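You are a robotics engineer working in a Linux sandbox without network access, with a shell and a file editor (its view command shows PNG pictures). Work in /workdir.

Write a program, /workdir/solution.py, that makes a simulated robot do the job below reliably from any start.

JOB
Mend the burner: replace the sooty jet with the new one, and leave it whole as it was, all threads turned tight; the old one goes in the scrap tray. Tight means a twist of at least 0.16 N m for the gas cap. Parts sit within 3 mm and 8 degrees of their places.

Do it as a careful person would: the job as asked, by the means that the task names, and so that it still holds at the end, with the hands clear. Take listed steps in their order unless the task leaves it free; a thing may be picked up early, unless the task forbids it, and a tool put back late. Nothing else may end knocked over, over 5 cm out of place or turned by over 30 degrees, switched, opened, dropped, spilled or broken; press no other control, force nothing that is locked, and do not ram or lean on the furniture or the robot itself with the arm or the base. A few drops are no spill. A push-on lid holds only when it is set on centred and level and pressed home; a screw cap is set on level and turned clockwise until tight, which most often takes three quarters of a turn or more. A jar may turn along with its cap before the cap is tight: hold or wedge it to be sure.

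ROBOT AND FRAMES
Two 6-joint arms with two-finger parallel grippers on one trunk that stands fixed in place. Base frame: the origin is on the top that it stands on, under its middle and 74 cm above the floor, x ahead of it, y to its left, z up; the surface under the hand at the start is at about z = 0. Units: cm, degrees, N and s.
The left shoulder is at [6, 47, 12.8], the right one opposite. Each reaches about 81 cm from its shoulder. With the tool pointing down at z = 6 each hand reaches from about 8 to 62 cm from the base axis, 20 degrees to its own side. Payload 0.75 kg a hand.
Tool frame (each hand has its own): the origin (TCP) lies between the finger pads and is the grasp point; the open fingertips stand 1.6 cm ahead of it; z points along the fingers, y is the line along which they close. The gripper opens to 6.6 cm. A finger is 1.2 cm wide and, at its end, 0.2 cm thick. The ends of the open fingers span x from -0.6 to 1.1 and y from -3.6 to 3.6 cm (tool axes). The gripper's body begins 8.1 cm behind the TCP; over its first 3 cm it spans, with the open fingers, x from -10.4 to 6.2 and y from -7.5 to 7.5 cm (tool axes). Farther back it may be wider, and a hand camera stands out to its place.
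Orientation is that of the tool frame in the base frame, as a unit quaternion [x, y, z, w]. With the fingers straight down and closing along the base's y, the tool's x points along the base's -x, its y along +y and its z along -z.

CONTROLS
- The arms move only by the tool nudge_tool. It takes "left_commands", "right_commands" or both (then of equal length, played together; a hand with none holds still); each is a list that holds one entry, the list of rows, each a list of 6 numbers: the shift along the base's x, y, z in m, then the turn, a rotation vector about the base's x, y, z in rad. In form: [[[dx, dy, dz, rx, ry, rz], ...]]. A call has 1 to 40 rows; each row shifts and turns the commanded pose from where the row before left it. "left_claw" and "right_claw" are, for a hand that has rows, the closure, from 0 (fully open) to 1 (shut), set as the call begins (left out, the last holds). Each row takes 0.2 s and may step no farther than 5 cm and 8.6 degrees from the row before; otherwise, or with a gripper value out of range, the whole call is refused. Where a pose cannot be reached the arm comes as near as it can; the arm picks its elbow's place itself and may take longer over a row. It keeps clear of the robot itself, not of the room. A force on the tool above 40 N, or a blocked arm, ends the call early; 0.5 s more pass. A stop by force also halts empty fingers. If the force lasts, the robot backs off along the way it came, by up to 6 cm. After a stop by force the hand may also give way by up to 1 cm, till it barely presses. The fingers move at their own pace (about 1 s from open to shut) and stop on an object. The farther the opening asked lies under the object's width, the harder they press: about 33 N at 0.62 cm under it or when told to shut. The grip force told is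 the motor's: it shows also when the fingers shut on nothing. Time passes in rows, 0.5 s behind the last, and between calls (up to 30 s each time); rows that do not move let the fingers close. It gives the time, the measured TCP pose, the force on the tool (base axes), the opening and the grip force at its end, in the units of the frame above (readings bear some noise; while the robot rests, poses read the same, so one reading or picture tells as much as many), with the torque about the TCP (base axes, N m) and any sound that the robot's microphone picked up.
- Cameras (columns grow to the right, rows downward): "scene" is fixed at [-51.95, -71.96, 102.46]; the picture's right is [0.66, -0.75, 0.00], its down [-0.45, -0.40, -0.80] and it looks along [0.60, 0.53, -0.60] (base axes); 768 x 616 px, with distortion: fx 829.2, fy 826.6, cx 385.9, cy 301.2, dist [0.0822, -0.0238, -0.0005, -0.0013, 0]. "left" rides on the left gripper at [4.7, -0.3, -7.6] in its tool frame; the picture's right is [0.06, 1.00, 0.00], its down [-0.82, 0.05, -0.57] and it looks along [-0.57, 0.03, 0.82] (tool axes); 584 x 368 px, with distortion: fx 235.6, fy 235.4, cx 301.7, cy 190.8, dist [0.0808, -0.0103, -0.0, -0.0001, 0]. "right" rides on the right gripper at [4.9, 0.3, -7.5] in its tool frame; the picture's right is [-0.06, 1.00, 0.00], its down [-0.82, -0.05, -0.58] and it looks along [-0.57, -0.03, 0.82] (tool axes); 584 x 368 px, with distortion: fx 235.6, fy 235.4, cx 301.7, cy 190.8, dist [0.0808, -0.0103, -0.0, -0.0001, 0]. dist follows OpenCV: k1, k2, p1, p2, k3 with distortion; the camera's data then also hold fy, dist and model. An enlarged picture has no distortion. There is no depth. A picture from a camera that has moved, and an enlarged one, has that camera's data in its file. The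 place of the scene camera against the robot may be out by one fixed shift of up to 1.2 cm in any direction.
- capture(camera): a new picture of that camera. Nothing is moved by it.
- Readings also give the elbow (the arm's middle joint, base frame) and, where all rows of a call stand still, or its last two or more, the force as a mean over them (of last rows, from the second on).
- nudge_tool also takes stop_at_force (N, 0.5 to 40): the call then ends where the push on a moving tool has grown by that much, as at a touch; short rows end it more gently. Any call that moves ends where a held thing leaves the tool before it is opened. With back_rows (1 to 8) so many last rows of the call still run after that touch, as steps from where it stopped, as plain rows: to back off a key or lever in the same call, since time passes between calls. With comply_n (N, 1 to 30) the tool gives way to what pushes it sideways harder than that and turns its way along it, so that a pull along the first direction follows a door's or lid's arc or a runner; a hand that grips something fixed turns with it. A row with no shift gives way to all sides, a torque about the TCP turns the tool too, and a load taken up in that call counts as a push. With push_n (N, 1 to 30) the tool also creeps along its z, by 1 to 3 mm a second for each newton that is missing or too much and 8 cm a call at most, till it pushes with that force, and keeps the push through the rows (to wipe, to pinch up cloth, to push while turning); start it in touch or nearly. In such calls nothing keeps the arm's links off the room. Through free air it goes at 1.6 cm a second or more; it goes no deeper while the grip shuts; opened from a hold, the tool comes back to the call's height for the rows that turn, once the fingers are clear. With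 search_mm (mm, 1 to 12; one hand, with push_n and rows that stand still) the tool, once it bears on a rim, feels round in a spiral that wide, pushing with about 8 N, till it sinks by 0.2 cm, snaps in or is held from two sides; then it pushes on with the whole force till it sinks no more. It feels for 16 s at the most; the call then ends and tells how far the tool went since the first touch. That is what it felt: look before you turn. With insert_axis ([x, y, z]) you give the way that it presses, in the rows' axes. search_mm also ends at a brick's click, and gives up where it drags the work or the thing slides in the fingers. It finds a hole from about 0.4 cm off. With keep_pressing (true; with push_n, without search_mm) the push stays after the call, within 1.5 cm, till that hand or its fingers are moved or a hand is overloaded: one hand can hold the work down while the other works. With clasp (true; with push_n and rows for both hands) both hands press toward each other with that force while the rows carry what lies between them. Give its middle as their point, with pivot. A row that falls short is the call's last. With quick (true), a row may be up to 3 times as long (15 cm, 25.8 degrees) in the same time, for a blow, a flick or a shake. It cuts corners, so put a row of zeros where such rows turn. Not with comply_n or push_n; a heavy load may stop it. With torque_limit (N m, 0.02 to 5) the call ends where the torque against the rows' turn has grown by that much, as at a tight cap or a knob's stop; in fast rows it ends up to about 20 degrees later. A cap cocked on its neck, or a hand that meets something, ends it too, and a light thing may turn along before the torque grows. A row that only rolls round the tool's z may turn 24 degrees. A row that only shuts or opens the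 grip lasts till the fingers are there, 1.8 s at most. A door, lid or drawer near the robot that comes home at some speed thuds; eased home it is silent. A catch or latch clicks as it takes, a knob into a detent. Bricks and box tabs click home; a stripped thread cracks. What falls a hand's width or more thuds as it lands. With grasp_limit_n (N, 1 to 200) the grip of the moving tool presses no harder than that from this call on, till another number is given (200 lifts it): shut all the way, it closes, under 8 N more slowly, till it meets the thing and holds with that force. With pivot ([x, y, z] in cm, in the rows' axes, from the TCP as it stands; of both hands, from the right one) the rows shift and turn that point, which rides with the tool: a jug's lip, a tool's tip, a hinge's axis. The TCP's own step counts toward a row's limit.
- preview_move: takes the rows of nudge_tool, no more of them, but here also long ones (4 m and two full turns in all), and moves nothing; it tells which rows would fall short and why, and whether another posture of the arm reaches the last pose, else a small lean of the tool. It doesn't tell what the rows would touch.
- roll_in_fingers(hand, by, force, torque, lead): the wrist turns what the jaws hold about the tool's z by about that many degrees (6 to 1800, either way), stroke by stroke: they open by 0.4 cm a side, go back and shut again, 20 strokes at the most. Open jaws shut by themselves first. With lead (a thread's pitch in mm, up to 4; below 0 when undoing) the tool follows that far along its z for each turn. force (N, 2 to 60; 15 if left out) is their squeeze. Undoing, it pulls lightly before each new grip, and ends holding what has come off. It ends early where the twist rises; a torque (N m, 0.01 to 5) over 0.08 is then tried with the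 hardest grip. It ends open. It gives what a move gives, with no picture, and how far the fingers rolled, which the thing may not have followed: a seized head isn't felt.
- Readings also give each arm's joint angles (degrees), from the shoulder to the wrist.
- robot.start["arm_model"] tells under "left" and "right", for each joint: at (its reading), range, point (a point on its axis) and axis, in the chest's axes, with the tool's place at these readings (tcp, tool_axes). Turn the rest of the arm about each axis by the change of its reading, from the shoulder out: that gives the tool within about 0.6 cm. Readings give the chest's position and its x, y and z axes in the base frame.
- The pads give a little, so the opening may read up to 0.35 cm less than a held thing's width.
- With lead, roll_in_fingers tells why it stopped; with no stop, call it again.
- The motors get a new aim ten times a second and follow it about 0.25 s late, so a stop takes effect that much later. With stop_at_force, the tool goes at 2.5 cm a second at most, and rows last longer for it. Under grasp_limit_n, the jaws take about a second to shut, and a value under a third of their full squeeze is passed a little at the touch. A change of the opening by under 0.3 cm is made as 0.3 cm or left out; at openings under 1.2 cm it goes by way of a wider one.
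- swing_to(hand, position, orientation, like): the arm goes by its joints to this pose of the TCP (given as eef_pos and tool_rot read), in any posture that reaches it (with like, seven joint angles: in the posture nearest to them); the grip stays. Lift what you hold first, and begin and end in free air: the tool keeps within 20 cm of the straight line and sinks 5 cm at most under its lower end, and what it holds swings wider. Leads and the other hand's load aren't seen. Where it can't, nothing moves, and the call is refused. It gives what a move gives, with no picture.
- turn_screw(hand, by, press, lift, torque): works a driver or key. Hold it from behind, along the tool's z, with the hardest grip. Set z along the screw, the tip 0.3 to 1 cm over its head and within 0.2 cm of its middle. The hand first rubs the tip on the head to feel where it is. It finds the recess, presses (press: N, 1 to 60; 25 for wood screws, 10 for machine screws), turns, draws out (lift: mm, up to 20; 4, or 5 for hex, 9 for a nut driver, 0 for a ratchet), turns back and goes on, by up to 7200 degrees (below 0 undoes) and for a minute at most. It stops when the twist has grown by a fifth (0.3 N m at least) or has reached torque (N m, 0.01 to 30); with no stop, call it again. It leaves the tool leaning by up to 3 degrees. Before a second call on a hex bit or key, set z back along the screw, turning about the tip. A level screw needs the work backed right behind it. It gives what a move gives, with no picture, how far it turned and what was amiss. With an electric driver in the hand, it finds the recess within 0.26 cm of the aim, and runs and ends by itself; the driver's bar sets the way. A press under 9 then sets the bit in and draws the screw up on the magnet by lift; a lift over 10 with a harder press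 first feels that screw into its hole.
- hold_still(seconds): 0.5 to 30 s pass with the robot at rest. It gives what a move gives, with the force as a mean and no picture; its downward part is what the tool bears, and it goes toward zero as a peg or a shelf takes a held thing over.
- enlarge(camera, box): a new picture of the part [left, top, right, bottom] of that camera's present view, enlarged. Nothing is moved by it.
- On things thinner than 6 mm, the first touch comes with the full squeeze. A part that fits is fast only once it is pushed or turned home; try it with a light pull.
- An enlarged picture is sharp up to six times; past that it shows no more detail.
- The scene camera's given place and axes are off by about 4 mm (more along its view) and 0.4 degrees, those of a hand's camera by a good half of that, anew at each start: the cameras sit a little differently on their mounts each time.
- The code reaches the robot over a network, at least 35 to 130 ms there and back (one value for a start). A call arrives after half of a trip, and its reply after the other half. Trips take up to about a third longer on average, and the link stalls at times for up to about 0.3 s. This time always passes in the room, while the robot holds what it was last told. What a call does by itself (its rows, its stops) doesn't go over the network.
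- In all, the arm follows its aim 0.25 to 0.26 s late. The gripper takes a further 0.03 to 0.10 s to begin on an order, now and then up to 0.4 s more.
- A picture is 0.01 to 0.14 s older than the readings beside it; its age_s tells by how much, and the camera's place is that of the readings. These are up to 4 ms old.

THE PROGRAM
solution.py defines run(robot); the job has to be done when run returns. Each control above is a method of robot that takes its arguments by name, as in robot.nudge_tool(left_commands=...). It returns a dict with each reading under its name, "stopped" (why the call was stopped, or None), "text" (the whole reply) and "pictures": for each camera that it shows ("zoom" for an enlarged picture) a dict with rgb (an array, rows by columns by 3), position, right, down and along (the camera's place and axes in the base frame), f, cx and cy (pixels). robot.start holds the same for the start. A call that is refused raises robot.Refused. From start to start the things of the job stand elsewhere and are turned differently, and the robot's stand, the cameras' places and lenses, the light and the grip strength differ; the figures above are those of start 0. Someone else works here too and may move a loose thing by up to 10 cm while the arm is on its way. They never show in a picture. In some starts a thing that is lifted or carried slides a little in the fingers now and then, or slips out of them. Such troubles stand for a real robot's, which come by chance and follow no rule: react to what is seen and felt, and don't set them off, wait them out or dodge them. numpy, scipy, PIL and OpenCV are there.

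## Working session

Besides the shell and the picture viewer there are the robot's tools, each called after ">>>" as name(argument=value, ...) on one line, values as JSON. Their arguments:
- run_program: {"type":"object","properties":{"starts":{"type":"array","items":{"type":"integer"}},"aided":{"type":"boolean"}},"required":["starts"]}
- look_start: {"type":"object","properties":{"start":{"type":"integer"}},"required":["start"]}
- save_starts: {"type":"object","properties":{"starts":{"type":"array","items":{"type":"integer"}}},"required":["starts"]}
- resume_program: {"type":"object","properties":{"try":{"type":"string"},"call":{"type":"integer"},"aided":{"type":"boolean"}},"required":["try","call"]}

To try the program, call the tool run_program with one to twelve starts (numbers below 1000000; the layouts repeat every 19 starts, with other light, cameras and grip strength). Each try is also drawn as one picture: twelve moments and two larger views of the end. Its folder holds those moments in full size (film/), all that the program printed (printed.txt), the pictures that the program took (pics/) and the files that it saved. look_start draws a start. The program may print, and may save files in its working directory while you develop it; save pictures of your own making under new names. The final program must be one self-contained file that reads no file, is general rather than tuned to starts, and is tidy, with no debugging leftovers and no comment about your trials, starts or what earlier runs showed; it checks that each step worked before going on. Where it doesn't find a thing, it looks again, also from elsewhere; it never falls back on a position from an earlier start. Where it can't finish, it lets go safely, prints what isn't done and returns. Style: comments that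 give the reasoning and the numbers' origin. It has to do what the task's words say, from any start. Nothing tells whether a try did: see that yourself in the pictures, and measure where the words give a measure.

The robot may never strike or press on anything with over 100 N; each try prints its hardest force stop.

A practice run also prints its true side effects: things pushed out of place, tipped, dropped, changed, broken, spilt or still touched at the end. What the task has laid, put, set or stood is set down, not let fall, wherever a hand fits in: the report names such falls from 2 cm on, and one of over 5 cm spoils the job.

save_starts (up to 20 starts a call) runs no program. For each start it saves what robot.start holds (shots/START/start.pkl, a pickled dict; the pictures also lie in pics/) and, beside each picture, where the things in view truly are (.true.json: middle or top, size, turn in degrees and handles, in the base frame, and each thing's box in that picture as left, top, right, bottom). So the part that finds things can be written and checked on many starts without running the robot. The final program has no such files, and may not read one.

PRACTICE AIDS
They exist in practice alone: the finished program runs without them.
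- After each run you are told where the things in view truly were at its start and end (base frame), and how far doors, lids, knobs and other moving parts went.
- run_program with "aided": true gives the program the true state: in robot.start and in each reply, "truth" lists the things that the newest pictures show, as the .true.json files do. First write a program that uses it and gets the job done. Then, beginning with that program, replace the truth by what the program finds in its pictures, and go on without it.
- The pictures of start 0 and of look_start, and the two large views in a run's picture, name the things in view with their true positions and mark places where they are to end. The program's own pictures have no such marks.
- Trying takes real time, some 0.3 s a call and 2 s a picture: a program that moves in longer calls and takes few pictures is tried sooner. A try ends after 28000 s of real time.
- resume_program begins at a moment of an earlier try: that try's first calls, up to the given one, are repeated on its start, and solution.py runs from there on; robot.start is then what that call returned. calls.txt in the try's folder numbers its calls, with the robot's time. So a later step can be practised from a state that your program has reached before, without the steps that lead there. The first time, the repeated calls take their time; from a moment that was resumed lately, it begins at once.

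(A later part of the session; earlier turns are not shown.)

```bash
cd /workdir; cat src/10_geom.py src/20_fit.py src/25_things.py
```

```text
import cv2
import numpy as np
from scipy.optimize import least_squares
from scipy.spatial import ConvexHull
from scipy.spatial.transform import Rotation

# ------------------------------------------------------------------------------------------------
# Poses are 4 x 4 matrices, lengths are in cm and angles in degrees unless said otherwise.
# ------------------------------------------------------------------------------------------------
X, Y, Z = np.eye(3)


def unit(v):
    v = np.asarray(v, float)
    return v / np.maximum(np.linalg.norm(v, axis=-1, keepdims=True), 1e-12)


def turn(axis, degrees):
    return Rotation.from_rotvec(unit(axis) * np.radians(degrees)).as_matrix()


def pose(position=(0, 0, 0), axes=np.eye(3)):
    T = np.eye(4)
    T[:3, :3], T[:3, 3] = axes, position
    return T


def inv(T):
    return pose(-T[:3, :3].T @ T[:3, 3], T[:3, :3].T)


def apply(T, points):
    return np.asarray(points, float) @ T[:3, :3].T + T[:3, 3]


def shifted(T, by):
    """One pose or an array of them, shifted."""
    T = T.copy()
    T[..., :3, 3] += by
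    return T


def backed(T, cm):
    """One pose or an array of them, drawn back along its z."""
    return shifted(T, -cm * T[..., :3, 2])


def rotvec(R):
    """The turn of a rotation matrix (or of a pose), in radians."""
    return Rotation.from_matrix(R[:3, :3]).as_rotvec()


def turned(T, by, about):
    """T turned by a rotation vector (radians) about a point."""
    R = Rotation.from_rotvec(by).as_matrix()
    return pose(about - R @ about, R) @ T


def angle(a, b):
    return float(np.degrees(np.arccos(np.clip(unit(a) @ unit(b), -1, 1))))


def swing(a, b):
    """The smallest rotation that takes direction a to direction b."""
    axis = np.cross(a, b)
    if np.linalg.norm(axis) < 1e-9:
        axis = np.cross(a, X if abs(unit(a)[0]) < 0.9 else Y)
    return turn(axis, angle(a, b))


def respun(T, towards):
    """T spun about its z so that its y points as nearly as it can in a direction."""
    x = unit(np.cross(towards, T[:3, 2]))
    return pose(T[:3, 3], np.c_[x, np.cross(T[:3, 2], x), T[:3, 2]])


def spun(poses, degrees):
    """Each of some poses at each of some spins about its z."""
    return np.asarray(poses)[:, None] @ np.array([pose(axes=turn(Z, spin)) for spin in degrees])


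def heading(v):
    return float(np.degrees(np.arctan2(v[1], v[0])))


def wrap(degrees):
    return (degrees + 180) % 360 - 180


# ------------------------------------------------------------------------------------------------
# Seeing. A thing is a list of convex pieces. Its pose is found by laying the
# outlines of these pieces on the colour edges of one or more pictures.
# ------------------------------------------------------------------------------------------------

# Typical colours (RGB). Only the steps from one to another are used, which hold under any
# colour cast and brightness.
COLOURS = {
    "table": (108, 133, 108), "red": (122, 73, 68), "steel": (128, 130, 132), "iron": (60, 61, 60),
    "hole": (28, 28, 28), "brass": (126, 105, 54), "copper": (142, 94, 66), "soot": (49, 48, 45),
    "finger": (50, 51, 51), "wood": (150, 122, 86), "paper": (182, 186, 178),
}
MATERIALS = list(COLOURS)
FINGER = MATERIALS.index("finger")
# Brightness, red against green, yellow against blue. Brightness counts less: it varies with shading.
OPPONENT = np.array([[0.13, 0.13, 0.13], [1.0, -1.0, 0.0], [0.4, 0.4, -0.8]], np.float32)
TINTS = np.array(list(COLOURS.values()), float) @ OPPONENT.T
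SHADE = 0.6     # of its light is left to a surface that is turned away or lies under the hand


class Cone:
    """A cut cone or cylinder along z. With outline=False it only hides what lies behind it."""

    def __init__(self, material, z0, z1, r0, r1=None, at=(0.0, 0.0), outline=True):
        self.material, self.outline = MATERIALS.index(material), outline
        self.z0, self.z1, self.r0, self.r1 = z0, z1, r0, r0 if r1 is None else r1
        self.at = np.array([*at, 0.0])
        self.slope = (self.r1 - self.r0) / (z1 - z0)
        self.middle = self.at + Z * (z0 + z1) / 2

    def raised(self, by):
        return Cone(MATERIALS[self.material], self.z0 + by, self.z1 + by, self.r0, self.r1)

    def hit(self, eye, rays):
        """How far along each ray it is met; inf for a miss."""
        o = eye - self.at
        dz = np.where(np.abs(rays[:, 2]) < 1e-9, 1e-9, rays[:, 2])
        ends = np.array([(self.z0 - o[2]) / dz, (self.z1 - o[2]) / dz])
        near, far = np.maximum(ends.min(0), 0), ends.max(0)
        r, dr = self.r0 + self.slope * (o[2] - self.z0), self.slope * dz
        a = rays[:, 0] ** 2 + rays[:, 1] ** 2 - dr ** 2 + 1e-12
        b = rays[:, :2] @ o[:2] - r * dr
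        c = o[:2] @ o[:2] - r * r
        real = b * b - a * c > 0
        root = np.sqrt(np.where(real, b * b - a * c, 0))
        t = np.where((near <= far) & ((a * near + 2 * b) * near + c <= 0), near, np.inf)
        for side in ((-b - root) / a, (-b + root) / a):
            t = np.where(real & (side >= near) & (side <= far), np.minimum(t, side), t)
        return t

    def gap(self, points):
        """How far points are from it, taking it at its widest; below 0 inside."""
        out = np.hypot(points[..., 0] - self.at[0], points[..., 1] - self.at[1]) - max(self.r0, self.r1)
        up = np.maximum(self.z0 - points[..., 2], points[..., 2] - self.z1)
        return np.hypot(np.maximum(out, 0), np.maximum(up, 0)) + np.minimum(np.maximum(out, up), 0)

    def edges(self, eye, step):
        """Points on its two rims and on its two side outlines, with the directions of these lines."""
        points, along = [], []
        for z, r in [(self.z0, self.r0), (self.z1, self.r1)][int(self.z1 - self.z0 < 0.02):]:
            w = np.linspace(0, 2 * np.pi, max(12, int(2 * np.pi * r / step)), endpoint=False)
            points.append(np.c_[r * np.cos(w), r * np.sin(w), np.full(len(w), z)])
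            along.append(np.c_[-np.sin(w), np.cos(w), 0 * w])
        o = eye - self.at
        cosine = (self.r0 + self.slope * (o[2] - self.z0)) / max(np.hypot(o[0], o[1]), 1e-9)
        n = int((self.z1 - self.z0) / step + 0.5)
        if abs(cosine) < 1 and n:
            z = self.z0 + (np.arange(n) + 0.5) / n * (self.z1 - self.z0)
            r = self.r0 + self.slope * (z - self.z0)
            for w in np.arctan2(o[1], o[0]) + np.array([1, -1]) * np.arccos(cosine):
                points.append(np.c_[r * np.cos(w), r * np.sin(w), z])
                along.append(np.tile([self.slope * np.cos(w), self.slope * np.sin(w), 1], (n, 1)))
        return np.vstack(points) + self.at, unit(np.vstack(along))


class Hull:
    """The convex hull of some corners; lines are the pairs of corners whose edges are looked for."""

    def __init__(self, material, corners, lines=()):
        self.material, self.outline = MATERIALS.index(material), len(lines) > 0
        self.corners, self.lines = np.array(corners, float), lines
        self.middle = self.corners.mean(0)
        self.planes = np.unique(ConvexHull(self.corners).equations.round(9), axis=0)

    def hit(self, eye, rays):
        rate = rays @ self.planes[:, :3].T
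        rate = np.where(np.abs(rate) < 1e-9, 1e-9, rate)
        t = -(self.planes[:, :3] @ eye + self.planes[:, 3]) / rate
        near = np.maximum(np.where(rate < 0, t, -np.inf).max(1), 0)
        return np.where(near <= np.where(rate > 0, t, np.inf).min(1), near, np.inf)

    def gap(self, points):
        """How far points are from it at least; below 0 inside."""
        return (points @ self.planes[:, :3].T + self.planes[:, 3]).max(-1)

    def edges(self, eye, step):
        points, along = [], []
        for i, j in self.lines:
            d = self.corners[j] - self.corners[i]
            n = max(1, int(np.linalg.norm(d) / step + 0.5))
            points.append(self.corners[i] + ((np.arange(n) + 0.5) / n)[:, None] * d)
            along.append(np.tile(unit(d), (n, 1)))
        return np.vstack(points), np.vstack(along)


def prism(material, polygon, z0, z1, outline=True):
    n = len(polygon)
    lines = [pair for i in range(n) for pair in ((i, (i + 1) % n), (n + i, n + (i + 1) % n), (i, n + i))]
    return Hull(material, [(x, y, z) for z in (z0, z1) for x, y in polygon], lines if outline else ())


def box(material, x0, x1, y0, y1, z0, z1, outline=True):
    return prism(material, [(x0, y0), (x1, y0), (x1, y1), (x0, y1)], z0, z1, outline)


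def hexagon(material, flats, z0, z1, at=(0.0, 0.0)):
    """A hexagonal prism, so wide across its flats, with corners along x."""
    w = np.radians(np.arange(0, 360, 60))
    return prism(material, np.c_[np.cos(w), np.sin(w)] * flats / 3 ** 0.5 + at, z0, z1)


def hole(z, r, at=(0.0, 0.0), material="hole"):
    return Cone(material, z - 0.01, z + 0.005, r, at=at)


class Picture:
    """A picture with its lens and its camera's pose (x right, y down, z along the view)."""

    def __init__(self, data):
        self.rgb = np.asarray(data["rgb"])
        self.size = np.array(self.rgb.shape[1::-1])
        self.f = np.array([data["f"], data.get("fy", data["f"])], float)
        self.centre = np.array([data["cx"], data["cy"]], float)
        self.k1, self.k2 = np.asarray(data.get("dist", (0, 0)), float)[:2]
        axes = Rotation.from_matrix(np.array([data["right"], data["down"], data["along"]], float).T)
        self.camera = pose(data["position"], axes.as_matrix())
        self.smooth = cv2.GaussianBlur(self.rgb.astype(np.float32), (0, 0), 0.8)
        self.tint = self.smooth @ OPPONENT.T

    @property
    def eye(self):
        return self.camera[:3, 3]

    def depth(self, points):
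        return (points - self.eye) @ self.camera[:3, 2]

    def bulge(self, flat):
        r2 = np.minimum((flat ** 2).sum(-1, keepdims=True), 4)
        return 1 + self.k1 * r2 + self.k2 * r2 ** 2

    def project(self, points):
        local = (points - self.eye) @ self.camera[:3, :3]
        flat = local[..., :2] / np.maximum(local[..., 2:], 1e-3)
        return flat * self.bulge(flat) * self.f + self.centre

    def rays(self, pixels):
        """The ways from the eye through pixels, each as long as one unit of depth."""
        flat = seen = (np.asarray(pixels, float) - self.centre) / self.f
        for _ in range(6):
            flat = seen / self.bulge(flat)
        return np.concatenate([flat, np.ones_like(flat[..., :1])], -1) @ self.camera[:3, :3].T

    def shows(self, points, margin=4):
        pixels = self.project(points)
        return (self.depth(points) > 1) & ((pixels >= margin) & (pixels < self.size - margin)).all(-1)

    def tint_at(self, pixels):
        return cv2.remap(self.tint, pixels.astype(np.float32), None, cv2.INTER_LINEAR,
                         borderMode=cv2.BORDER_REPLICATE)


def hues(rgb):
    """Red and blue against green, and brightness, as logarithms: the light only adds to these."""
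    r, g, b = np.moveaxis(np.log(np.asarray(rgb, np.float32) + 8), -1, 0)
    return np.stack([r - g, b - g, g], -1)


def likeness(picture, *materials):
    """For each material, a map of how surely a pixel shows it. The green of the bench sets the
    white balance."""
    seen = hues(picture.smooth)
    green = (seen[..., 0] < -0.04) & (seen[..., 1] < -0.08)
    if green.any():
        seen += hues(COLOURS["table"]) - np.median(seen[green], axis=0)
    odds = {name: np.exp(-0.5 * (((seen - hues(rgb)) / np.float32([0.12, 0.1, 0.3])) ** 2).sum(-1))
            for name, rgb in COLOURS.items() if name not in ("iron", "hole", "finger", "steel")}
    return [odds[name] / (sum(odds.values()) + 0.02) for name in materials]


def sample(picture, image, points):
    """The values of an image at the pixels of a table of points; 0 where these are out of view."""
    pixels = picture.project(points).astype(np.float32)
    return cv2.remap(image, pixels, None, cv2.INTER_LINEAR) * picture.shows(points)


def cast(scene, eye, rays):
    """Depth and material of what each ray from the eye meets first among (pieces, pose) pairs."""
    depth, material = np.full(len(rays), np.inf), np.zeros(len(rays), int)
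    for pieces, T in scene:
        origin, local = apply(inv(T), eye), rays @ T[:3, :3]
        for piece in pieces:
            t = piece.hit(origin, local)
            material[t < depth] = piece.material
            depth = np.minimum(depth, t)
    return depth, material


class Outline:
    """The points of a thing's edges that should show in a picture, each with its step in colour
    for the thing in the light and in shade."""

    def __init__(self, picture, pieces, T, others=(), spacing=5.0):
        self.picture = picture
        eye = apply(inv(T), picture.eye)
        points, along = map(np.vstack, zip(*(
            piece.edges(eye, spacing * np.linalg.norm(piece.middle - eye) / picture.f[0])
            for piece in pieces if piece.outline)))
        keep = picture.shows(apply(T, points))
        self.points, self.along = points[keep], along[keep]
        pixels, normals = self.place(T)
        rays = picture.rays(np.vstack([pixels - 1.5 * normals, pixels + 1.5 * normals]))
        depth, material = (a.reshape(2, -1) for a in cast([(pieces, T), *others], picture.eye, rays))
        # An edge shows if neither side is covered by something nearer and one side is its own surface.
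        own = picture.depth(apply(T, self.points))
        tints = TINTS[material]
        dimmed = tints * np.where(depth == depth.min(0), SHADE, 1)[..., None]
        steps = np.stack([tints[1] - tints[0], dimmed[1] - dimmed[0]], 1)
        keep = (np.abs(depth.min(0) - own) < 0.25 + 12 * own / picture.f[0]) & (np.linalg.norm(steps[:, 0], axis=1) > 11)
        if pieces[0].material != FINGER:    # next to a finger a part lies in deep shade
            keep &= (material != FINGER).all(0)
        self.points, self.along, self.steps = self.points[keep], self.along[keep], unit(steps[keep])

    def rise(self, changes):
        """How much of each point's changes in tint goes the expected way."""
        return (changes @ self.steps.swapaxes(1, 2)).max(-1)

    def place(self, T):
        """The pixels of the points, and the outline's normals there."""
        pixels = self.picture.project(apply(T, self.points))
        d = unit(self.picture.project(apply(T, self.points + 0.01 * self.along)) - pixels)
        return pixels, np.c_[-d[:, 1], d[:, 0]]

    def strength(self, pixels, normals, offsets):
        """For each point and offset along its normal: the expected colour step, as a share of the
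        brightness there."""
        sideways = np.c_[normals[:, 1], -normals[:, 0]][:, None]
        line = pixels[:, None] + normals[:, None] * np.r_[offsets[0] - 1, offsets, offsets[-1] + 1][:, None]
        tint = sum(self.picture.tint_at(line + k * sideways) for k in (-1.5, 0, 1.5)) / 3
        return self.rise(tint[:, 2:] - tint[:, :-2]) / (tint[..., 0].mean(1, keepdims=True) + 8)

    def match(self, T, reach):
        """The nearest good edge within reach (pixels) of each point: its pixel, normal and worth."""
        pixels, normals = self.place(T)
        offsets = np.arange(-reach - 1, reach + 2.0)
        s = self.strength(pixels, normals, offsets)
        peaks = np.where((s[:, 1:-1] >= s[:, :-2]) & (s[:, 1:-1] > s[:, 2:]), s[:, 1:-1], 0)
        best = 1 + np.argmax(peaks * np.exp(-0.5 * (offsets[1:-1] / reach) ** 2), 1)
        before, top, after = (s[np.arange(len(s)), best + k] for k in (-1, 0, 1))
        fine = np.clip(0.5 * (before - after) / np.minimum(before - 2 * top + after, -1e-6), -0.5, 0.5)
        worth = np.clip((peaks[np.arange(len(s)), best - 1] - 0.04) / 0.14, 0, 1)
        return pixels + (offsets[best] + fine)[:, None] * normals, normals, worth


class Fit:
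    """A fitted pose, and the share of the expected outline that was found where that pose puts it.
    Of two poses that both fit, the one that explains more edges has more weight."""

    def __init__(self, T, support=0.0, points=0):
        self.pose, self.support, self.weight = T, support, points * (support - 0.5)


def fit(pictures, pieces, T, pivot, prior, others=(), reaches=(12, 8, 6, 4, 3, 3)):
    """Refines the pose T of a thing. prior(T) gives what else is known of the pose, as misfits in
    standard deviations; pivot is the thing's point to turn about."""
    for reach in reaches:
        outlines = [o for o in (Outline(p, pieces, T, others) for p in pictures) if len(o.points) > 15]
        if not outlines:
            return Fit(T)
        matches = [o.match(T, reach) for o in outlines]
        worth = np.concatenate([m[2] for m in matches])

        def misfit(T):
            return np.concatenate([((o.picture.project(apply(T, o.points)) - pixels) * normals).sum(1)
                                   for o, (pixels, normals, _) in zip(outlines, matches)])

        def moved(x):
            return shifted(turned(T, x[3:], apply(T, pivot)), x[:3])

        for scale in np.array([1.0, 0.7, 0.5, 0.35]) * reach:
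            r, p = misfit(T), prior(T)
            probes = [moved(1e-4 * e) for e in np.eye(6)]
            J = np.array([misfit(q) - r for q in probes]).T / 1e-4
            Jp = np.array([prior(q) - p for q in probes]).T / 1e-4
            # Neighbouring points err together, so each counts as if it were good to 2 pixels.
            w = worth / (1 + (r / scale) ** 2) ** 2 / 4
            T = moved(-np.linalg.solve(J.T * w @ J + Jp.T @ Jp + 1e-6 * np.eye(6), J.T @ (w * r) + Jp.T @ p))
    return Fit(T, np.mean(np.minimum(2 * worth, 1) * (np.abs(misfit(T)) < 1.5)), len(worth))


def near(T0, pivot, cm, degrees):
    """A prior that keeps a thing near T0; cm and degrees may be given for each of its own axes."""
    back = inv(T0)

    def prior(T):
        return np.r_[(apply(back @ T, pivot) - pivot) / cm, np.degrees(rotvec(back @ T)) / degrees]
    return prior


def slide(picture, pieces, T, pivot, cm, others=(), level=False):
    """Slides a thing's whole outline over the picture, by up to cm, and gives the two poses at which
    it lies best on the picture's edges, with their scores. With level the thing keeps its height."""
    outline = Outline(picture, pieces, T, others, spacing=8.0)
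    if len(outline.points) < 10:
        return []
    pixels, normals = outline.place(T)
    middle = apply(T, pivot)
    stride = max(1, round(cm * picture.f[0] / picture.depth(middle) / 14))
    steps = np.arange(-14, 15) * stride
    at = pixels[:, None] + np.stack(np.meshgrid(steps, steps), -1).reshape(1, -1, 2)
    ahead, behind = (picture.tint_at(at + k * (1 + stride) * normals[:, None]) for k in (1, -1))
    rise = outline.rise(ahead - behind) / ((ahead + behind)[..., 0] / 2 + 8)
    score = np.clip(rise, -0.2, 0.6).mean(0).reshape(len(steps), -1).astype(np.float32)
    rows, columns = np.nonzero(score >= cv2.dilate(score, np.ones((5, 5))))
    found = []
    for k in np.argsort(-score[rows, columns])[:2]:
        ray = picture.rays(picture.project(middle) + steps[[columns[k], rows[k]]])
        depth = (middle[2] - picture.eye[2]) / min(ray[2], -0.1) if level else picture.depth(middle)
        found.append((score[rows[k], columns[k]], shifted(T, picture.eye + depth * ray - middle)))
    return found


def best_fit(pictures, pieces, pivot, guesses, others, reach, level=False, tries=2):
    """The best fit from some guesses (pose, its spread in cm, its spread in degrees), each of which may
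    be off by reach (cm)."""
    starts = [(score, T, near(T0, pivot, *spread)) for T0, *spread in guesses
              for score, T in slide(pictures[0], pieces, T0, pivot, reach, others, level)]
    starts.sort(key=lambda start: -start[0])
    fits = [fit(pictures, pieces, T, pivot, prior, others) for _, T, prior in starts[:tries]]
    return max(fits, key=lambda found: found.weight, default=Fit(guesses[0][0]))


# ------------------------------------------------------------------------------------------------
# The things, with sizes measured from enlarged pictures. The burner's frame has its origin on the
# bench under the tube, z up, and the red bracket towards +x. Each loose part has its origin in the
# middle of its lower end and z along its axis.
# ------------------------------------------------------------------------------------------------
FOOT_TOP, NECK_TOP = 0.5, 13.88
BURNER = [
    box("red", -3.48, 4.99, -6.0, 6.0, 0.06, FOOT_TOP),
    hexagon("steel", 1.11, 0.5, 0.92, (0.81, 4.63)), hexagon("steel", 1.11, 0.5, 0.92, (0.81, -4.63)),
    Cone("iron", 0.52, 3.74, 1.47, 1.34), Cone("iron", 3.74, 8.25, 1.09), Cone("red", 5.5, 7.22, 1.6),
    box("red", 3.0, 3.57, -1.34, 1.34, 0.5, 7.31), box("red", 1.0, 3.0, -0.6, 0.6, 5.5, 7.2, outline=False),
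    Cone("iron", 8.25, 9.2, 1.45), Cone("iron", 9.2, 10.87, 1.45, 2.76), Cone("iron", 10.87, 11.77, 2.76),
    hole(11.77, 2.3), box("steel", -1.1, 1.1, -2.7, 2.7, 11.77, 12.21),
    Cone("steel", 12.21, 13.72, 1.08), Cone("steel", 13.72, NECK_TOP, 1.08, 0.98), hole(NECK_TOP, 0.615),
]

# The height of the cap's lower rim when it is screwed home and when it rests on the thread's start.
CAP_SEATED, CAP_LOOSE, PITCH = 12.74, 13.32, 0.15
CAP = [Cone("brass", 0, 1.61, 1.45), Cone("brass", 1.61, 4.33, 1.62), Cone("brass", 4.33, 4.44, 1.5),
       Cone("brass", 4.44, 4.58, 1.5, 1.31), Cone("steel", 4.58, 5.47, 0.6), Cone("steel", 5.47, 6.07, 0.6, 0.45)]

JET_HEAD, JET_LENGTH = 3.61, 5.02       # where the hexagon begins and ends, from the nose


def jet_shape(material):
    return [Cone(material, 0, 0.28, 0.18, 0.295), Cone(material, 0.28, 1.29, 0.295),
            Cone(material, 1.29, 1.7, 0.295, 0.495), Cone(material, 1.7, JET_HEAD, 0.495),
            hexagon(material, 1.6, JET_HEAD, JET_LENGTH), hole(JET_LENGTH, 0.43)]


NEW_JET, OLD_JET = jet_shape("brass"), jet_shape("soot")

SPIGOT, FILTER_LENGTH = 0.7, 2.23
FILTER = [Cone("steel", 0, 0.08, 0.32, 0.4), Cone("steel", 0.08, SPIGOT, 0.4), Cone("copper", SPIGOT, 2.09, 0.785),
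          Cone("copper", 2.09, FILTER_LENGTH, 0.785, 0.68)]

# The wooden rack that is bolted to the bench; its origin lies under its middle hole.
RACK_TOP = 4.38
RACK = [box("wood", -2, 2, -7.52, 7.52, 0, RACK_TOP), box("iron", -1.16, 1.16, -9.73, 9.73, 0, 0.25),
        hole(RACK_TOP, 0.605, (0, 5.02)), hole(RACK_TOP, 0.49), hole(RACK_TOP, 0.605, (0, -5.02))]

# The tray's corners and edges are rounded; it has a label on the wall towards -x.
TRAY_FLOOR = 0.4
RIM = np.array([(x * a, y * b) for x, y in ((1, 1), (-1, 1), (-1, -1), (1, -1))
                for a, b in ((4.93, 5.85), (4.35, 6.43))[::x * y]])
TRAY = [prism("red", 0.94 * RIM, 0, TRAY_FLOOR), box("paper", -4.98, -4.8, -3.45, 3.45, 0.6, 2.25)] + [
    prism("red", (a, b, 0.94 * b, 0.94 * a), TRAY_FLOOR, 2.8) for a, b in zip(RIM, np.roll(RIM, 1, 0))]

# The leaflet stands like a tent, with its print towards -x.
LEAFLET = [Hull("paper", [(x, y, z) for y in (-21, 21) for x, z in ((-9.65, 0), (0, 26.5), (9.65, 0))])]


def fingers(opening):
    """The two fingers in the tool's frame. Only the edges of their tips are looked for."""
    def section(z, x0, x1, y0, y1):
        return [(x1, y0, z), (x0, y0, z), (x0, y1, z), (x1, y1, z)]

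    tip, root = section(1.6, -0.07, 0.93, -0.01, 0.15), section(-1, -1.01, 1.43, 0.25, 1.35)
    back = section(-5, -2.46, 2.5, 0.66, 3.3)
    return [Hull("finger", (np.array(corners) + Y * opening / 2) * (1, side, 1), lines) for side in (1, -1)
            for corners, lines in ((tip + root, [(0, 1), (1, 5), (0, 3), (3, 7)]), (root + back, ()))]
```

```bash
cd /workdir; cat src/30_kin.py src/40_arm.py
```

```text
# ------------------------------------------------------------------------------------------------
# Moving. A posture is six angles: waist, shoulder, elbow, forearm roll, wrist pitch and tool roll.
# The elbow is always up and the wrist always bent the same way, so a tool pose has one posture
# and a straight line between two postures never passes the wrist's singular place.
# ------------------------------------------------------------------------------------------------
def euler(axes, degrees):
    degrees = np.asarray(degrees, float)
    R = Rotation.from_euler(axes, degrees.reshape(-1, len(axes)), degrees=True).as_matrix()
    return R.reshape(*degrees.shape[:-1], 3, 3)


class Chain:
    """An arm's kinematics in the base frame, for one posture or for an array of them."""
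    STRAIGHT = turn(Y, 90)      # the tool's axes in the forearm's, with the wrist straight

    def __init__(self, model, chest):
        joints = [0, 1, 3, 4, 5, 6]         # of the seven readings the third is no joint
        self.range = np.array(model["range"], float)[joints]
        self.range[4, 0] = 10
        _, self.shoulder, elbow, _, wrist, _ = np.array(model["point"])[joints] + chest
        links = np.diff([self.shoulder, elbow, wrist, model["tcp"] + chest], axis=0)
        self.upper, self.fore, self.hand = np.linalg.norm(links, axis=1)
        # How steeply the upper arm rises when the shoulder reads 0; the forearm then stands upright.
        ahead = np.cross(model["axis"][1], Z)
        self.rise = heading((links[0] @ ahead, links[0][2])) + model["at"][1]
        self.set_errors(np.zeros(18))

    def set_errors(self, errors):
        """Six joint offsets, then a shift and a turn of the arm's foot, then the same of its tool."""
        self.offsets = errors[:6]
        self.foot = shifted(turned(np.eye(4), np.radians(errors[9:12]), self.shoulder), errors[6:9])
        self.tip = shifted(turned(np.eye(4), np.radians(errors[15:]), np.zeros(3)), errors[12:15])

    def links(self, q):
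        """The elbow, the wrist and the tool's pose."""
        q = q + self.offsets
        upper = euler("ZY", np.stack([q[..., 0], q[..., 1] - self.rise], -1))
        fore = euler("ZY", np.stack([q[..., 0], q[..., 1] + q[..., 2] - 90], -1))
        elbow = self.shoulder + self.upper * upper[..., 0]
        wrist = elbow + self.fore * fore[..., 0]
        T = np.tile(np.eye(4), (*q.shape[:-1], 1, 1))
        T[..., :3, :3] = fore @ euler("XYX", q[..., 3:]) @ self.STRAIGHT
        T[..., :3, 3] = wrist + self.hand * T[..., :3, 2]
        return apply(self.foot, elbow), apply(self.foot, wrist), self.foot @ T @ self.tip

    def forward(self, q):
        return self.links(q)[2]

    def solve(self, T):
        """The posture for a tool pose. Out of reach it is stretched, and slack() is below 0."""
        T = inv(self.foot) @ T @ inv(self.tip)
        x, y, z = np.moveaxis(T[..., :3, 3] - self.hand * T[..., :3, 2] - self.shoulder, -1, 0)
        cosine = (x * x + y * y + z * z - self.upper ** 2 - self.fore ** 2) / (2 * self.upper * self.fore)
        bend = np.arccos(np.clip(cosine, -1, 1))
        rise = np.arctan2(z, np.hypot(x, y)) + np.arctan2(self.fore * np.sin(bend),
                                                          self.upper + self.fore * np.cos(bend))
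        waist, rise, bend = np.degrees([np.arctan2(y, x), rise, bend])
        fore = euler("ZY", np.stack([waist, bend - rise], -1))
        wrist = Rotation.from_matrix((fore.swapaxes(-1, -2) @ T[..., :3, :3] @ self.STRAIGHT.T).reshape(-1, 3, 3))
        return np.concatenate([np.stack([waist, self.rise - rise, bend + 90 - self.rise], -1),
                               wrist.as_euler("XYX", degrees=True).reshape(*waist.shape, 3)], -1) - self.offsets

    def levers(self, q):
        """The lever (cm) that the hand's weight has on each joint."""
        def height(q):
            return self.forward(q)[..., 2, :] @ (0, 0, -10, 1)
        return (height(q[..., None, :] + 0.01 * np.eye(6)) - height(q)[..., None]) / np.radians(0.01)

    def slack(self, q):
        """Degrees to the nearest joint stop, to a nearly straight wrist or to a nearly straight elbow."""
        ends = np.minimum(q - self.range[:, 0], self.range[:, 1] - q).min(-1)
        return np.minimum(ends, q[..., 2] - (90 - self.rise) - 12)

    def balls(self, q, hand):
        """Centres and radii of balls that cover the arm; hand holds the balls that ride on the tool."""
        elbow, wrist, T = self.links(q)
        riding = hand[:, :3] @ T[..., :3, :3].swapaxes(-1, -2) + T[..., None, :3, 3]
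        share = np.linspace(0, 1, 7)[:, None]
        upper = self.shoulder + share[4:] * (elbow - self.shoulder)[..., None, :]
        fore = elbow[..., None, :] + share[1:] * (wrist - elbow)[..., None, :]
        return np.concatenate([riding, upper, fore], -2), np.r_[hand[:, 3], [6.0] * 3, [5.0] * 6]


def hand_balls(opening):
    """x, y, z and radius of balls on the tool. The radii hold a margin for the error of the
    readings, which grows from nothing at the fingertips to about 1 cm at the gripper's body."""
    finger = [(x, opening / 2 + y, z, r) for x, y, z, r in (
        (-0.5, 0.1, 1.5, 0.1), (0.2, 0.1, 1.5, 0.1), (0.85, 0.1, 1.5, 0.1), (-0.4, 0.3, 0.5, 0.3),
        (0.85, 0.3, 0.5, 0.3), (-0.4, 0.75, -0.8, 0.7), (0.9, 0.75, -0.8, 0.7), (-0.7, 1.3, -2.8, 1.3),
        (1.0, 1.3, -2.8, 1.3), (-1.0, 1.8, -5.2, 2.1), (1.1, 1.8, -5.2, 2.1), (-1.0, 2.0, -7.5, 2.4),
        (1.1, 2.0, -7.5, 2.4))]
    rail = [(x, y, -9.8, 2.6) for x in (-1.5, 1.5) for y in (-5.9, -3, 0, 3, 5.9)]
    motor = [(0, 0, z, 4.2) for z in (-13, -16.5)]
    cameras = [(5.0, 0, -8.2, 2.4), (3, 0, -10.5, 2.2), (-8.8, 0, -11.6, 3.7), (-5, 0, -13, 3.0)]
    return np.array(finger + [(x, -y, z, r) for x, y, z, r in finger] + rail + motor + cameras)


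def gaps(centres, radii, scene):
    """How far each ball is from the bench and from a list of (pieces, pose)."""
    gap = centres[..., 2].copy()
    for pieces, T in scene:
        local = apply(inv(T), centres)
        for piece in pieces:
            np.minimum(gap, piece.gap(local), out=gap)
    return gap - radii


def difference(T, T0):
    """The shift (cm) and turn (degrees) that lead from T0 to T."""
    return np.r_[T[:3, 3] - T0[:3, 3], np.degrees(rotvec(T[:3, :3] @ T0[:3, :3].T))]


def between(T0, T, share):
    d = share * difference(T, T0)
    return shifted(turned(T0, np.radians(d[3:]), T0[:3, 3]), d[:3])


def paced(poses, cm, degrees):
    """Poses along a finely sampled path, one a row, no farther apart than cm and degrees, with a
    soft start and end."""
    steps = np.array([difference(b, a) for a, b in zip(poses, poses[1:])])
    rows = np.maximum(np.linalg.norm(steps[:, :3], axis=1) / cm, np.linalg.norm(steps[:, 3:], axis=1) / degrees)
    done = np.r_[0, np.cumsum(rows + 1e-9)]
    n = int(np.ceil(done[-1] + 1.2))
    speed = np.minimum(1, 0.4 * np.minimum(np.arange(n) + 1, n - np.arange(n)))
    at = np.interp(np.cumsum(speed) / speed.sum() * done[-1], done, np.arange(len(poses)))
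    return [between(poses[k], poses[k + 1], a - k) for a in at for k in [min(int(a), len(poses) - 2)]]


def route(chain, start, end, clearance, margin):
    """Postures that lead from start to end, or None. clearance gives the least gap for each of an
    array of postures. The way keeps a margin (cm), and less only near an end that is itself closer."""
    ends = np.array([start, end])
    at_ends = clearance(ends)
    weights = np.array([0.7, 0.7, 0.6, 0.3, 0.35, 0.15])     # cm at the hand for one degree

    def apart(a, b):
        return np.linalg.norm((a - b) * weights, axis=-1)

    def free(q):
        wanted = np.minimum(margin, (at_ends - 0.2 + margin / 30 * apart(q[:, None], ends)).min(1))
        return clearance(q) >= wanted

    def line(a, b):
        return np.linspace(a, b, 2 + int(apart(a, b) / 1.5))

    if free(line(start, end)).all():
        return line(start, end)
    # Two trees grow from the ends till they meet: through postures above and behind the ends, then
    # through random ones, the nearest first.
    rng, tools = np.random.default_rng(0), chain.forward(ends)
    batches = [chain.solve(np.vstack([shifted(backed(tools, back), up * Z) for back in (0, 6) for up in (4, 9, 16)]))] + [
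        start + rng.random((80, 1)) * (end - start) + rng.normal(0, spread, (80, 6)) for spread in (10, 20, 35, 50)]
    trees = [(start, None)], [(end, None)]
    for tries in batches:
        tries = tries[free(tries) & (chain.slack(tries) > 4)]
        for q in tries[np.argsort(apart(tries, start) + apart(tries, end))]:
            links = []
            for tree in trees:
                nearest = sorted(tree[1:], key=lambda node: apart(node[0], q))[:2]
                parent = next((node for node in tree[:1] + nearest if free(line(node[0], q)).all()), None)
                if parent:
                    tree.append((q, parent))
                    links.append(tree[-1])
            if len(links) == 2:
                halves = [[], []]
                for half, node in zip(halves, links):
                    while node:
                        half.append(node[0])
                        node = node[1]
                corners = halves[0][::-1] + halves[1][1:]
                return np.vstack([line(a, b) for a, b in zip(corners, corners[1:])])
    return None


class Failed(Exception):
    """A step of the job could not be done."""


class Lost(Failed):
    """The part in the hand has slipped out."""


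class Stuck(Failed):
    """A part does not follow a light pull."""


class Arm:
    """An arm with its hand and camera. Tool poses are true ones, as far as its errors are learned."""
    OPEN = 6.6
    # A joint rests short of its command: by YIELD degrees for each cm of the weight's lever, and by
    # its friction whichever way it ran last, which at the shoulder grows with the lever. The numbers
    # are fitted to postures that were each reached from two sides; 0.1 to 0.2 degrees are left to chance.
    YIELD = np.array([0, 0.026, 0.012, 0.045, 0.015, 0])
    FRICTION, LOADED_FRICTION = np.array([0.14, 0.25, 0.39, 0.17, 0.23, 0.17]), np.array([0, 0.017, 0, 0, 0, 0])
    # After running this many degrees one way a joint is surely past its sticking.
    RUN_UP = np.array([0.7, 1.0, 1.0, 1.0, 1.0, 1.0])

    def __init__(self, robot, side):
        self.robot, self.side = robot, side
        model, chest = robot.start["arm_model"][side], np.array(robot.start["chest position"])
        self.told, self.chain = Chain(model, chest), Chain(model, chest)
        self.load = self.hold = None        # the part in the fingers, and its pose in the tool's frame
        self.sightings = []                 # postures, each with the burner's pose in the tool's frame
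        self.errors = np.zeros(18)          # as learned from these
        self.note(robot.start)
        self.forget_aim()
        self.lens = Picture(robot.start["pictures"][side])
        self.mount = self.told_mount = inv(self.told.forward(self.q)) @ self.lens.camera

    @property
    def tool(self):
        return self.chain.forward(self.q)

    def note(self, reply):
        axes = Rotation.from_quat(reply[f"{self.side}_tool_rot"]).as_matrix()
        self.opening = reply[f"{self.side}_opening"]
        self.twist = axes[:, 2] @ reply[f"{self.side}_ft_torque"]
        self.note_pose(pose(reply[f"{self.side}_eef_pos"], axes))

    def note_pose(self, reading):
        self.q = self.told.solve(reading)
        if self.load:
            self.load.pose = self.tool @ self.hold

    def forget_aim(self):
        """The robot doesn't tell its command (aim), so that is kept track of. A stop sets it to what
        holds the arm where it is. meant is the posture that it should lead to, way how each joint ran last."""
        self.aim = self.q + 0.85 * self.YIELD * self.told.levers(self.q)
        self.meant, self.way, self.doubt = self.q, np.zeros(6), np.ones(6)

    def correct_aim(self, gain):
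        """Puts a share of the last miss, in free air, down to the aim not being where it was thought.
        A joint that has hardly run may only be sticking."""
        miss = self.q - self.meant
        telling = (np.abs(self.way) > 0.4) | (np.abs(miss) > self.RUN_UP)
        self.aim = self.aim + np.maximum(gain, self.doubt) * miss * telling
        self.doubt[telling] /= 2

    def send(self, steps, **options):
        """Plays steps (cm and degrees); False if the arm was stopped."""
        rows = [np.r_[step[:3] / 100, np.radians(step[3:])].tolist() for step in steps]
        for first in range(0, len(rows), 40):
            reply = self.robot.nudge_tool(**{f"{self.side}_commands": [rows[first:first + 40]]}, **options)
            self.note(reply)
            if reply["stopped"]:
                self.forget_aim()
                if self.load:       # the stop may have been a slip: let the fingers show it
                    self.note(self.robot.hold_still(seconds=0.8))
            if self.load and self.opening < self.load.width / 2:
                self.load = None
                raise Lost("a part has slipped out of the fingers")
            if reply["stopped"]:
                return False
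        return True

    def play(self, *legs, cm=3.5, degrees=7.5, **options):
        """Runs along each leg, a list of postures, with a short halt after it."""
        steps = []
        for leg in legs:
            aims = [self.aim]
            for q, lever in zip(leg, self.told.levers(leg)):
                self.way, self.meant = np.clip(self.way + (q - self.meant) / 0.15, -1, 1), q
                aims.append(q + self.YIELD * lever + self.way * (self.FRICTION + self.LOADED_FRICTION * np.abs(lever)))
            poses = self.told.forward(np.array(aims))
            poses = [poses[0]] + paced(poses, cm, degrees)
            steps += [difference(b, a) for a, b in zip(poses, poses[1:])] + [np.zeros(6)]
            self.aim = aims[-1]
        return self.send(steps, **options)

    def balls(self):
        hand = hand_balls(self.opening)
        if not self.load:
            return hand
        axis = np.linspace(0.6, self.load.length - 0.6, 4)[:, None] * Z
        return np.vstack([hand, np.c_[apply(self.hold, axis), np.full(4, self.load.width / 2 + 0.2)]])

    def travel(self, q, scene):
        """Goes to a posture round whatever is in the way."""
        hand = self.balls()
        for margin in (3, 1.5, 0.7, 0.7):
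            way = route(self.chain, self.meant, q, lambda p: gaps(*self.chain.balls(p, hand), scene).min(-1), margin)
            if way is not None and self.play(way):
                return self.correct_aim(0.3)
        raise Failed(f"the {self.side} arm finds no free way")

    def glide(self, T, cm=0.8, **options):
        """Takes the tool to T in a straight line."""
        start = self.chain.forward(self.meant)
        line = np.array([between(start, T, share) for share in np.linspace(0, 1, 13)[1:]])
        return self.play(self.chain.solve(line), cm=cm, degrees=3, **options)

    def home_in(self, T, back, tolerance, point=np.zeros(3), tries=5):
        """Brings a point of the tool to where T puts it, coming from the shift back. The joints
        stick and then jump, so small corrections don't work; but the same run-up ends at about the
        same place, so it is repeated with the mean miss made up for."""
        line = self.chain.solve(np.array([shifted(T, share * back) for share in (1, 0.6, 0.45, 0.3, 0.15, 0)]))
        away = line[0] - line[-1]
        line[0] += np.where(away < -0.1 * self.RUN_UP, -1, 1) * np.maximum(self.RUN_UP - np.abs(away), 0)
        retreat = np.linspace(self.meant, line[0], 6)
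        for gain in (0.7, 0.5, 0.4, 0.3, 0.3)[:tries]:
            if not self.play(retreat, line, cm=1.0, degrees=3):
                return False
            self.correct_aim(gain)
            retreat = line[::-1]
            miss = apply(self.tool, point) - apply(T, point)
            along = miss @ unit(back)
            if (np.linalg.norm(miss - along * unit(back)) < tolerance and abs(along) < 0.05 + tolerance
                    and np.linalg.norm(difference(self.tool, T)[3:]) < 1.2):
                break
        return True

    def feel_in(self):
        """Feels for the hole under the held part, and pushes the part down into it."""
        if self.send([np.zeros(6)] * 2, push_n=6, search_mm=3, insert_axis=[0, 0, -1]):
            # A search that finds nothing leaves the aim astray; a stop at a touch brings it back.
            self.send([np.r_[-0.3 * Z, 0, 0, 0]] * 4, stop_at_force=1)
        self.forget_aim()

    def roll(self, degrees, advance=0.0, step=22, **options):
        """Turns the last joint alone, while the tool advances (cm) along its z."""
        n = int(np.ceil(abs(degrees) / step))
        T = self.told.forward(self.aim)
        before, self.aim = self.aim, self.told.solve(shifted(T, advance * T[:3, 2])) + degrees * np.eye(6)[5]
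        self.meant = self.meant + self.aim - before
        return self.send([np.r_[advance * T[:3, 2], degrees * T[:3, 2]] / n] * n + [np.zeros(6)], **options)

    def jaws(self, opening, force=200):
        self.load = None
        closure = float(np.clip(1 - opening / self.OPEN, 0, 1))
        self.send([np.zeros(6)] * 2, **{f"{self.side}_claw": closure}, grasp_limit_n=force)

    def shut_on(self, part, force=200):
        """True if the fingers stop at the part's width; the pads give, and a hexagon is wider by
        15 % across its corners."""
        self.jaws(0, force)
        return part.width - 0.4 < self.opening < part.width + 0.3

    def picture(self, point=None, radius=0.0):
        """A picture of the hand's camera: the whole view, or enlarged to a radius (cm) round a point."""
        if point is None:
            picture = Picture(self.robot.capture(camera=self.side)["pictures"][self.side])
        else:
            lens = self.lens
            lens.camera = self.tool @ self.mount
            share = np.clip(2 * radius * lens.f[0] / max(lens.depth(point), 1) / lens.size[1], 1 / 6, 1)
            size = (share * lens.size).astype(int)
            corner = np.clip(lens.project(point) - size / 2, 0, lens.size - size).astype(int)
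            reply = self.robot.enlarge(camera=self.side, box=np.r_[corner, corner + size].tolist())
            picture = Picture(reply["pictures"]["zoom"])
        # A picture gives the hand's pose with more digits than the readings do.
        self.note_pose(picture.camera @ inv(self.told_mount))
        picture.camera = self.tool @ self.mount
        return picture

    def find_fingers(self, scene):
        """Learns from the open fingertips how the camera truly sits on its mount, to about 0.2 mm."""
        tips, T = 1.6 * Z, self.tool
        picture = self.picture(apply(T, tips), 3.2)
        T = self.tool
        view = unit(apply(T, tips) - picture.eye)       # the camera's place is least sure along its view
        guesses = [(shifted(T, cm * view), 0.25, 0.25) for cm in np.linspace(-1.2, 1.2, 9)]
        found = best_fit([picture], fingers(self.opening), tips, guesses, scene, 0.9, tries=5)
        if found.support > 0.8:
            self.mount = inv(found.pose) @ picture.camera
        return found.support > 0.8


def calibrate(arms, burner):
    """Sets the arms' errors, and the place of the upright burner, so that all sightings agree."""
    # Means and spreads of the errors (see Chain.set_errors) as many views of the burner show them.
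    mean = np.r_[np.zeros(6), 0, 0, -0.33, np.zeros(3), 0, 0, -0.28, np.zeros(3)]
    spread = np.r_[0.5, 0.4, 0.4, 2.5, 2.5, 2.5, 0.55, 0.3, 0.2, 0.3, 0.3, 0.01, 0.06, 0.06, 0.12, 0.25, 0.25, 0.1]
    arms = [arm for arm in arms if arm.sightings]
    first, yaw = burner.pose[:2, 3].copy(), heading(burner.pose[:, 0])

    def misfit(x):
        burner.pose = pose((*(first + 5 * x[:2]), 0), turn(Z, yaw + 10 * x[2]))
        misses = []
        for arm, errors in zip(arms, x[3:].reshape(-1, 18)):
            arm.errors = mean + spread * errors
            arm.chain.set_errors(arm.errors)
            for q, seen in arm.sightings:
                D = inv(burner.pose) @ arm.chain.forward(q) @ seen
                misses += [(apply(D, burner.pivot) - burner.pivot) / 0.05, np.degrees(rotvec(D)) / 0.15]
        # The inverse hyperbolic sine tames a bad sighting.
        return np.r_[2 * np.arcsinh(np.ravel(misses) / 2), x]

    misfit(least_squares(misfit, np.zeros(3 + 18 * len(arms)), max_nfev=15).x)
```

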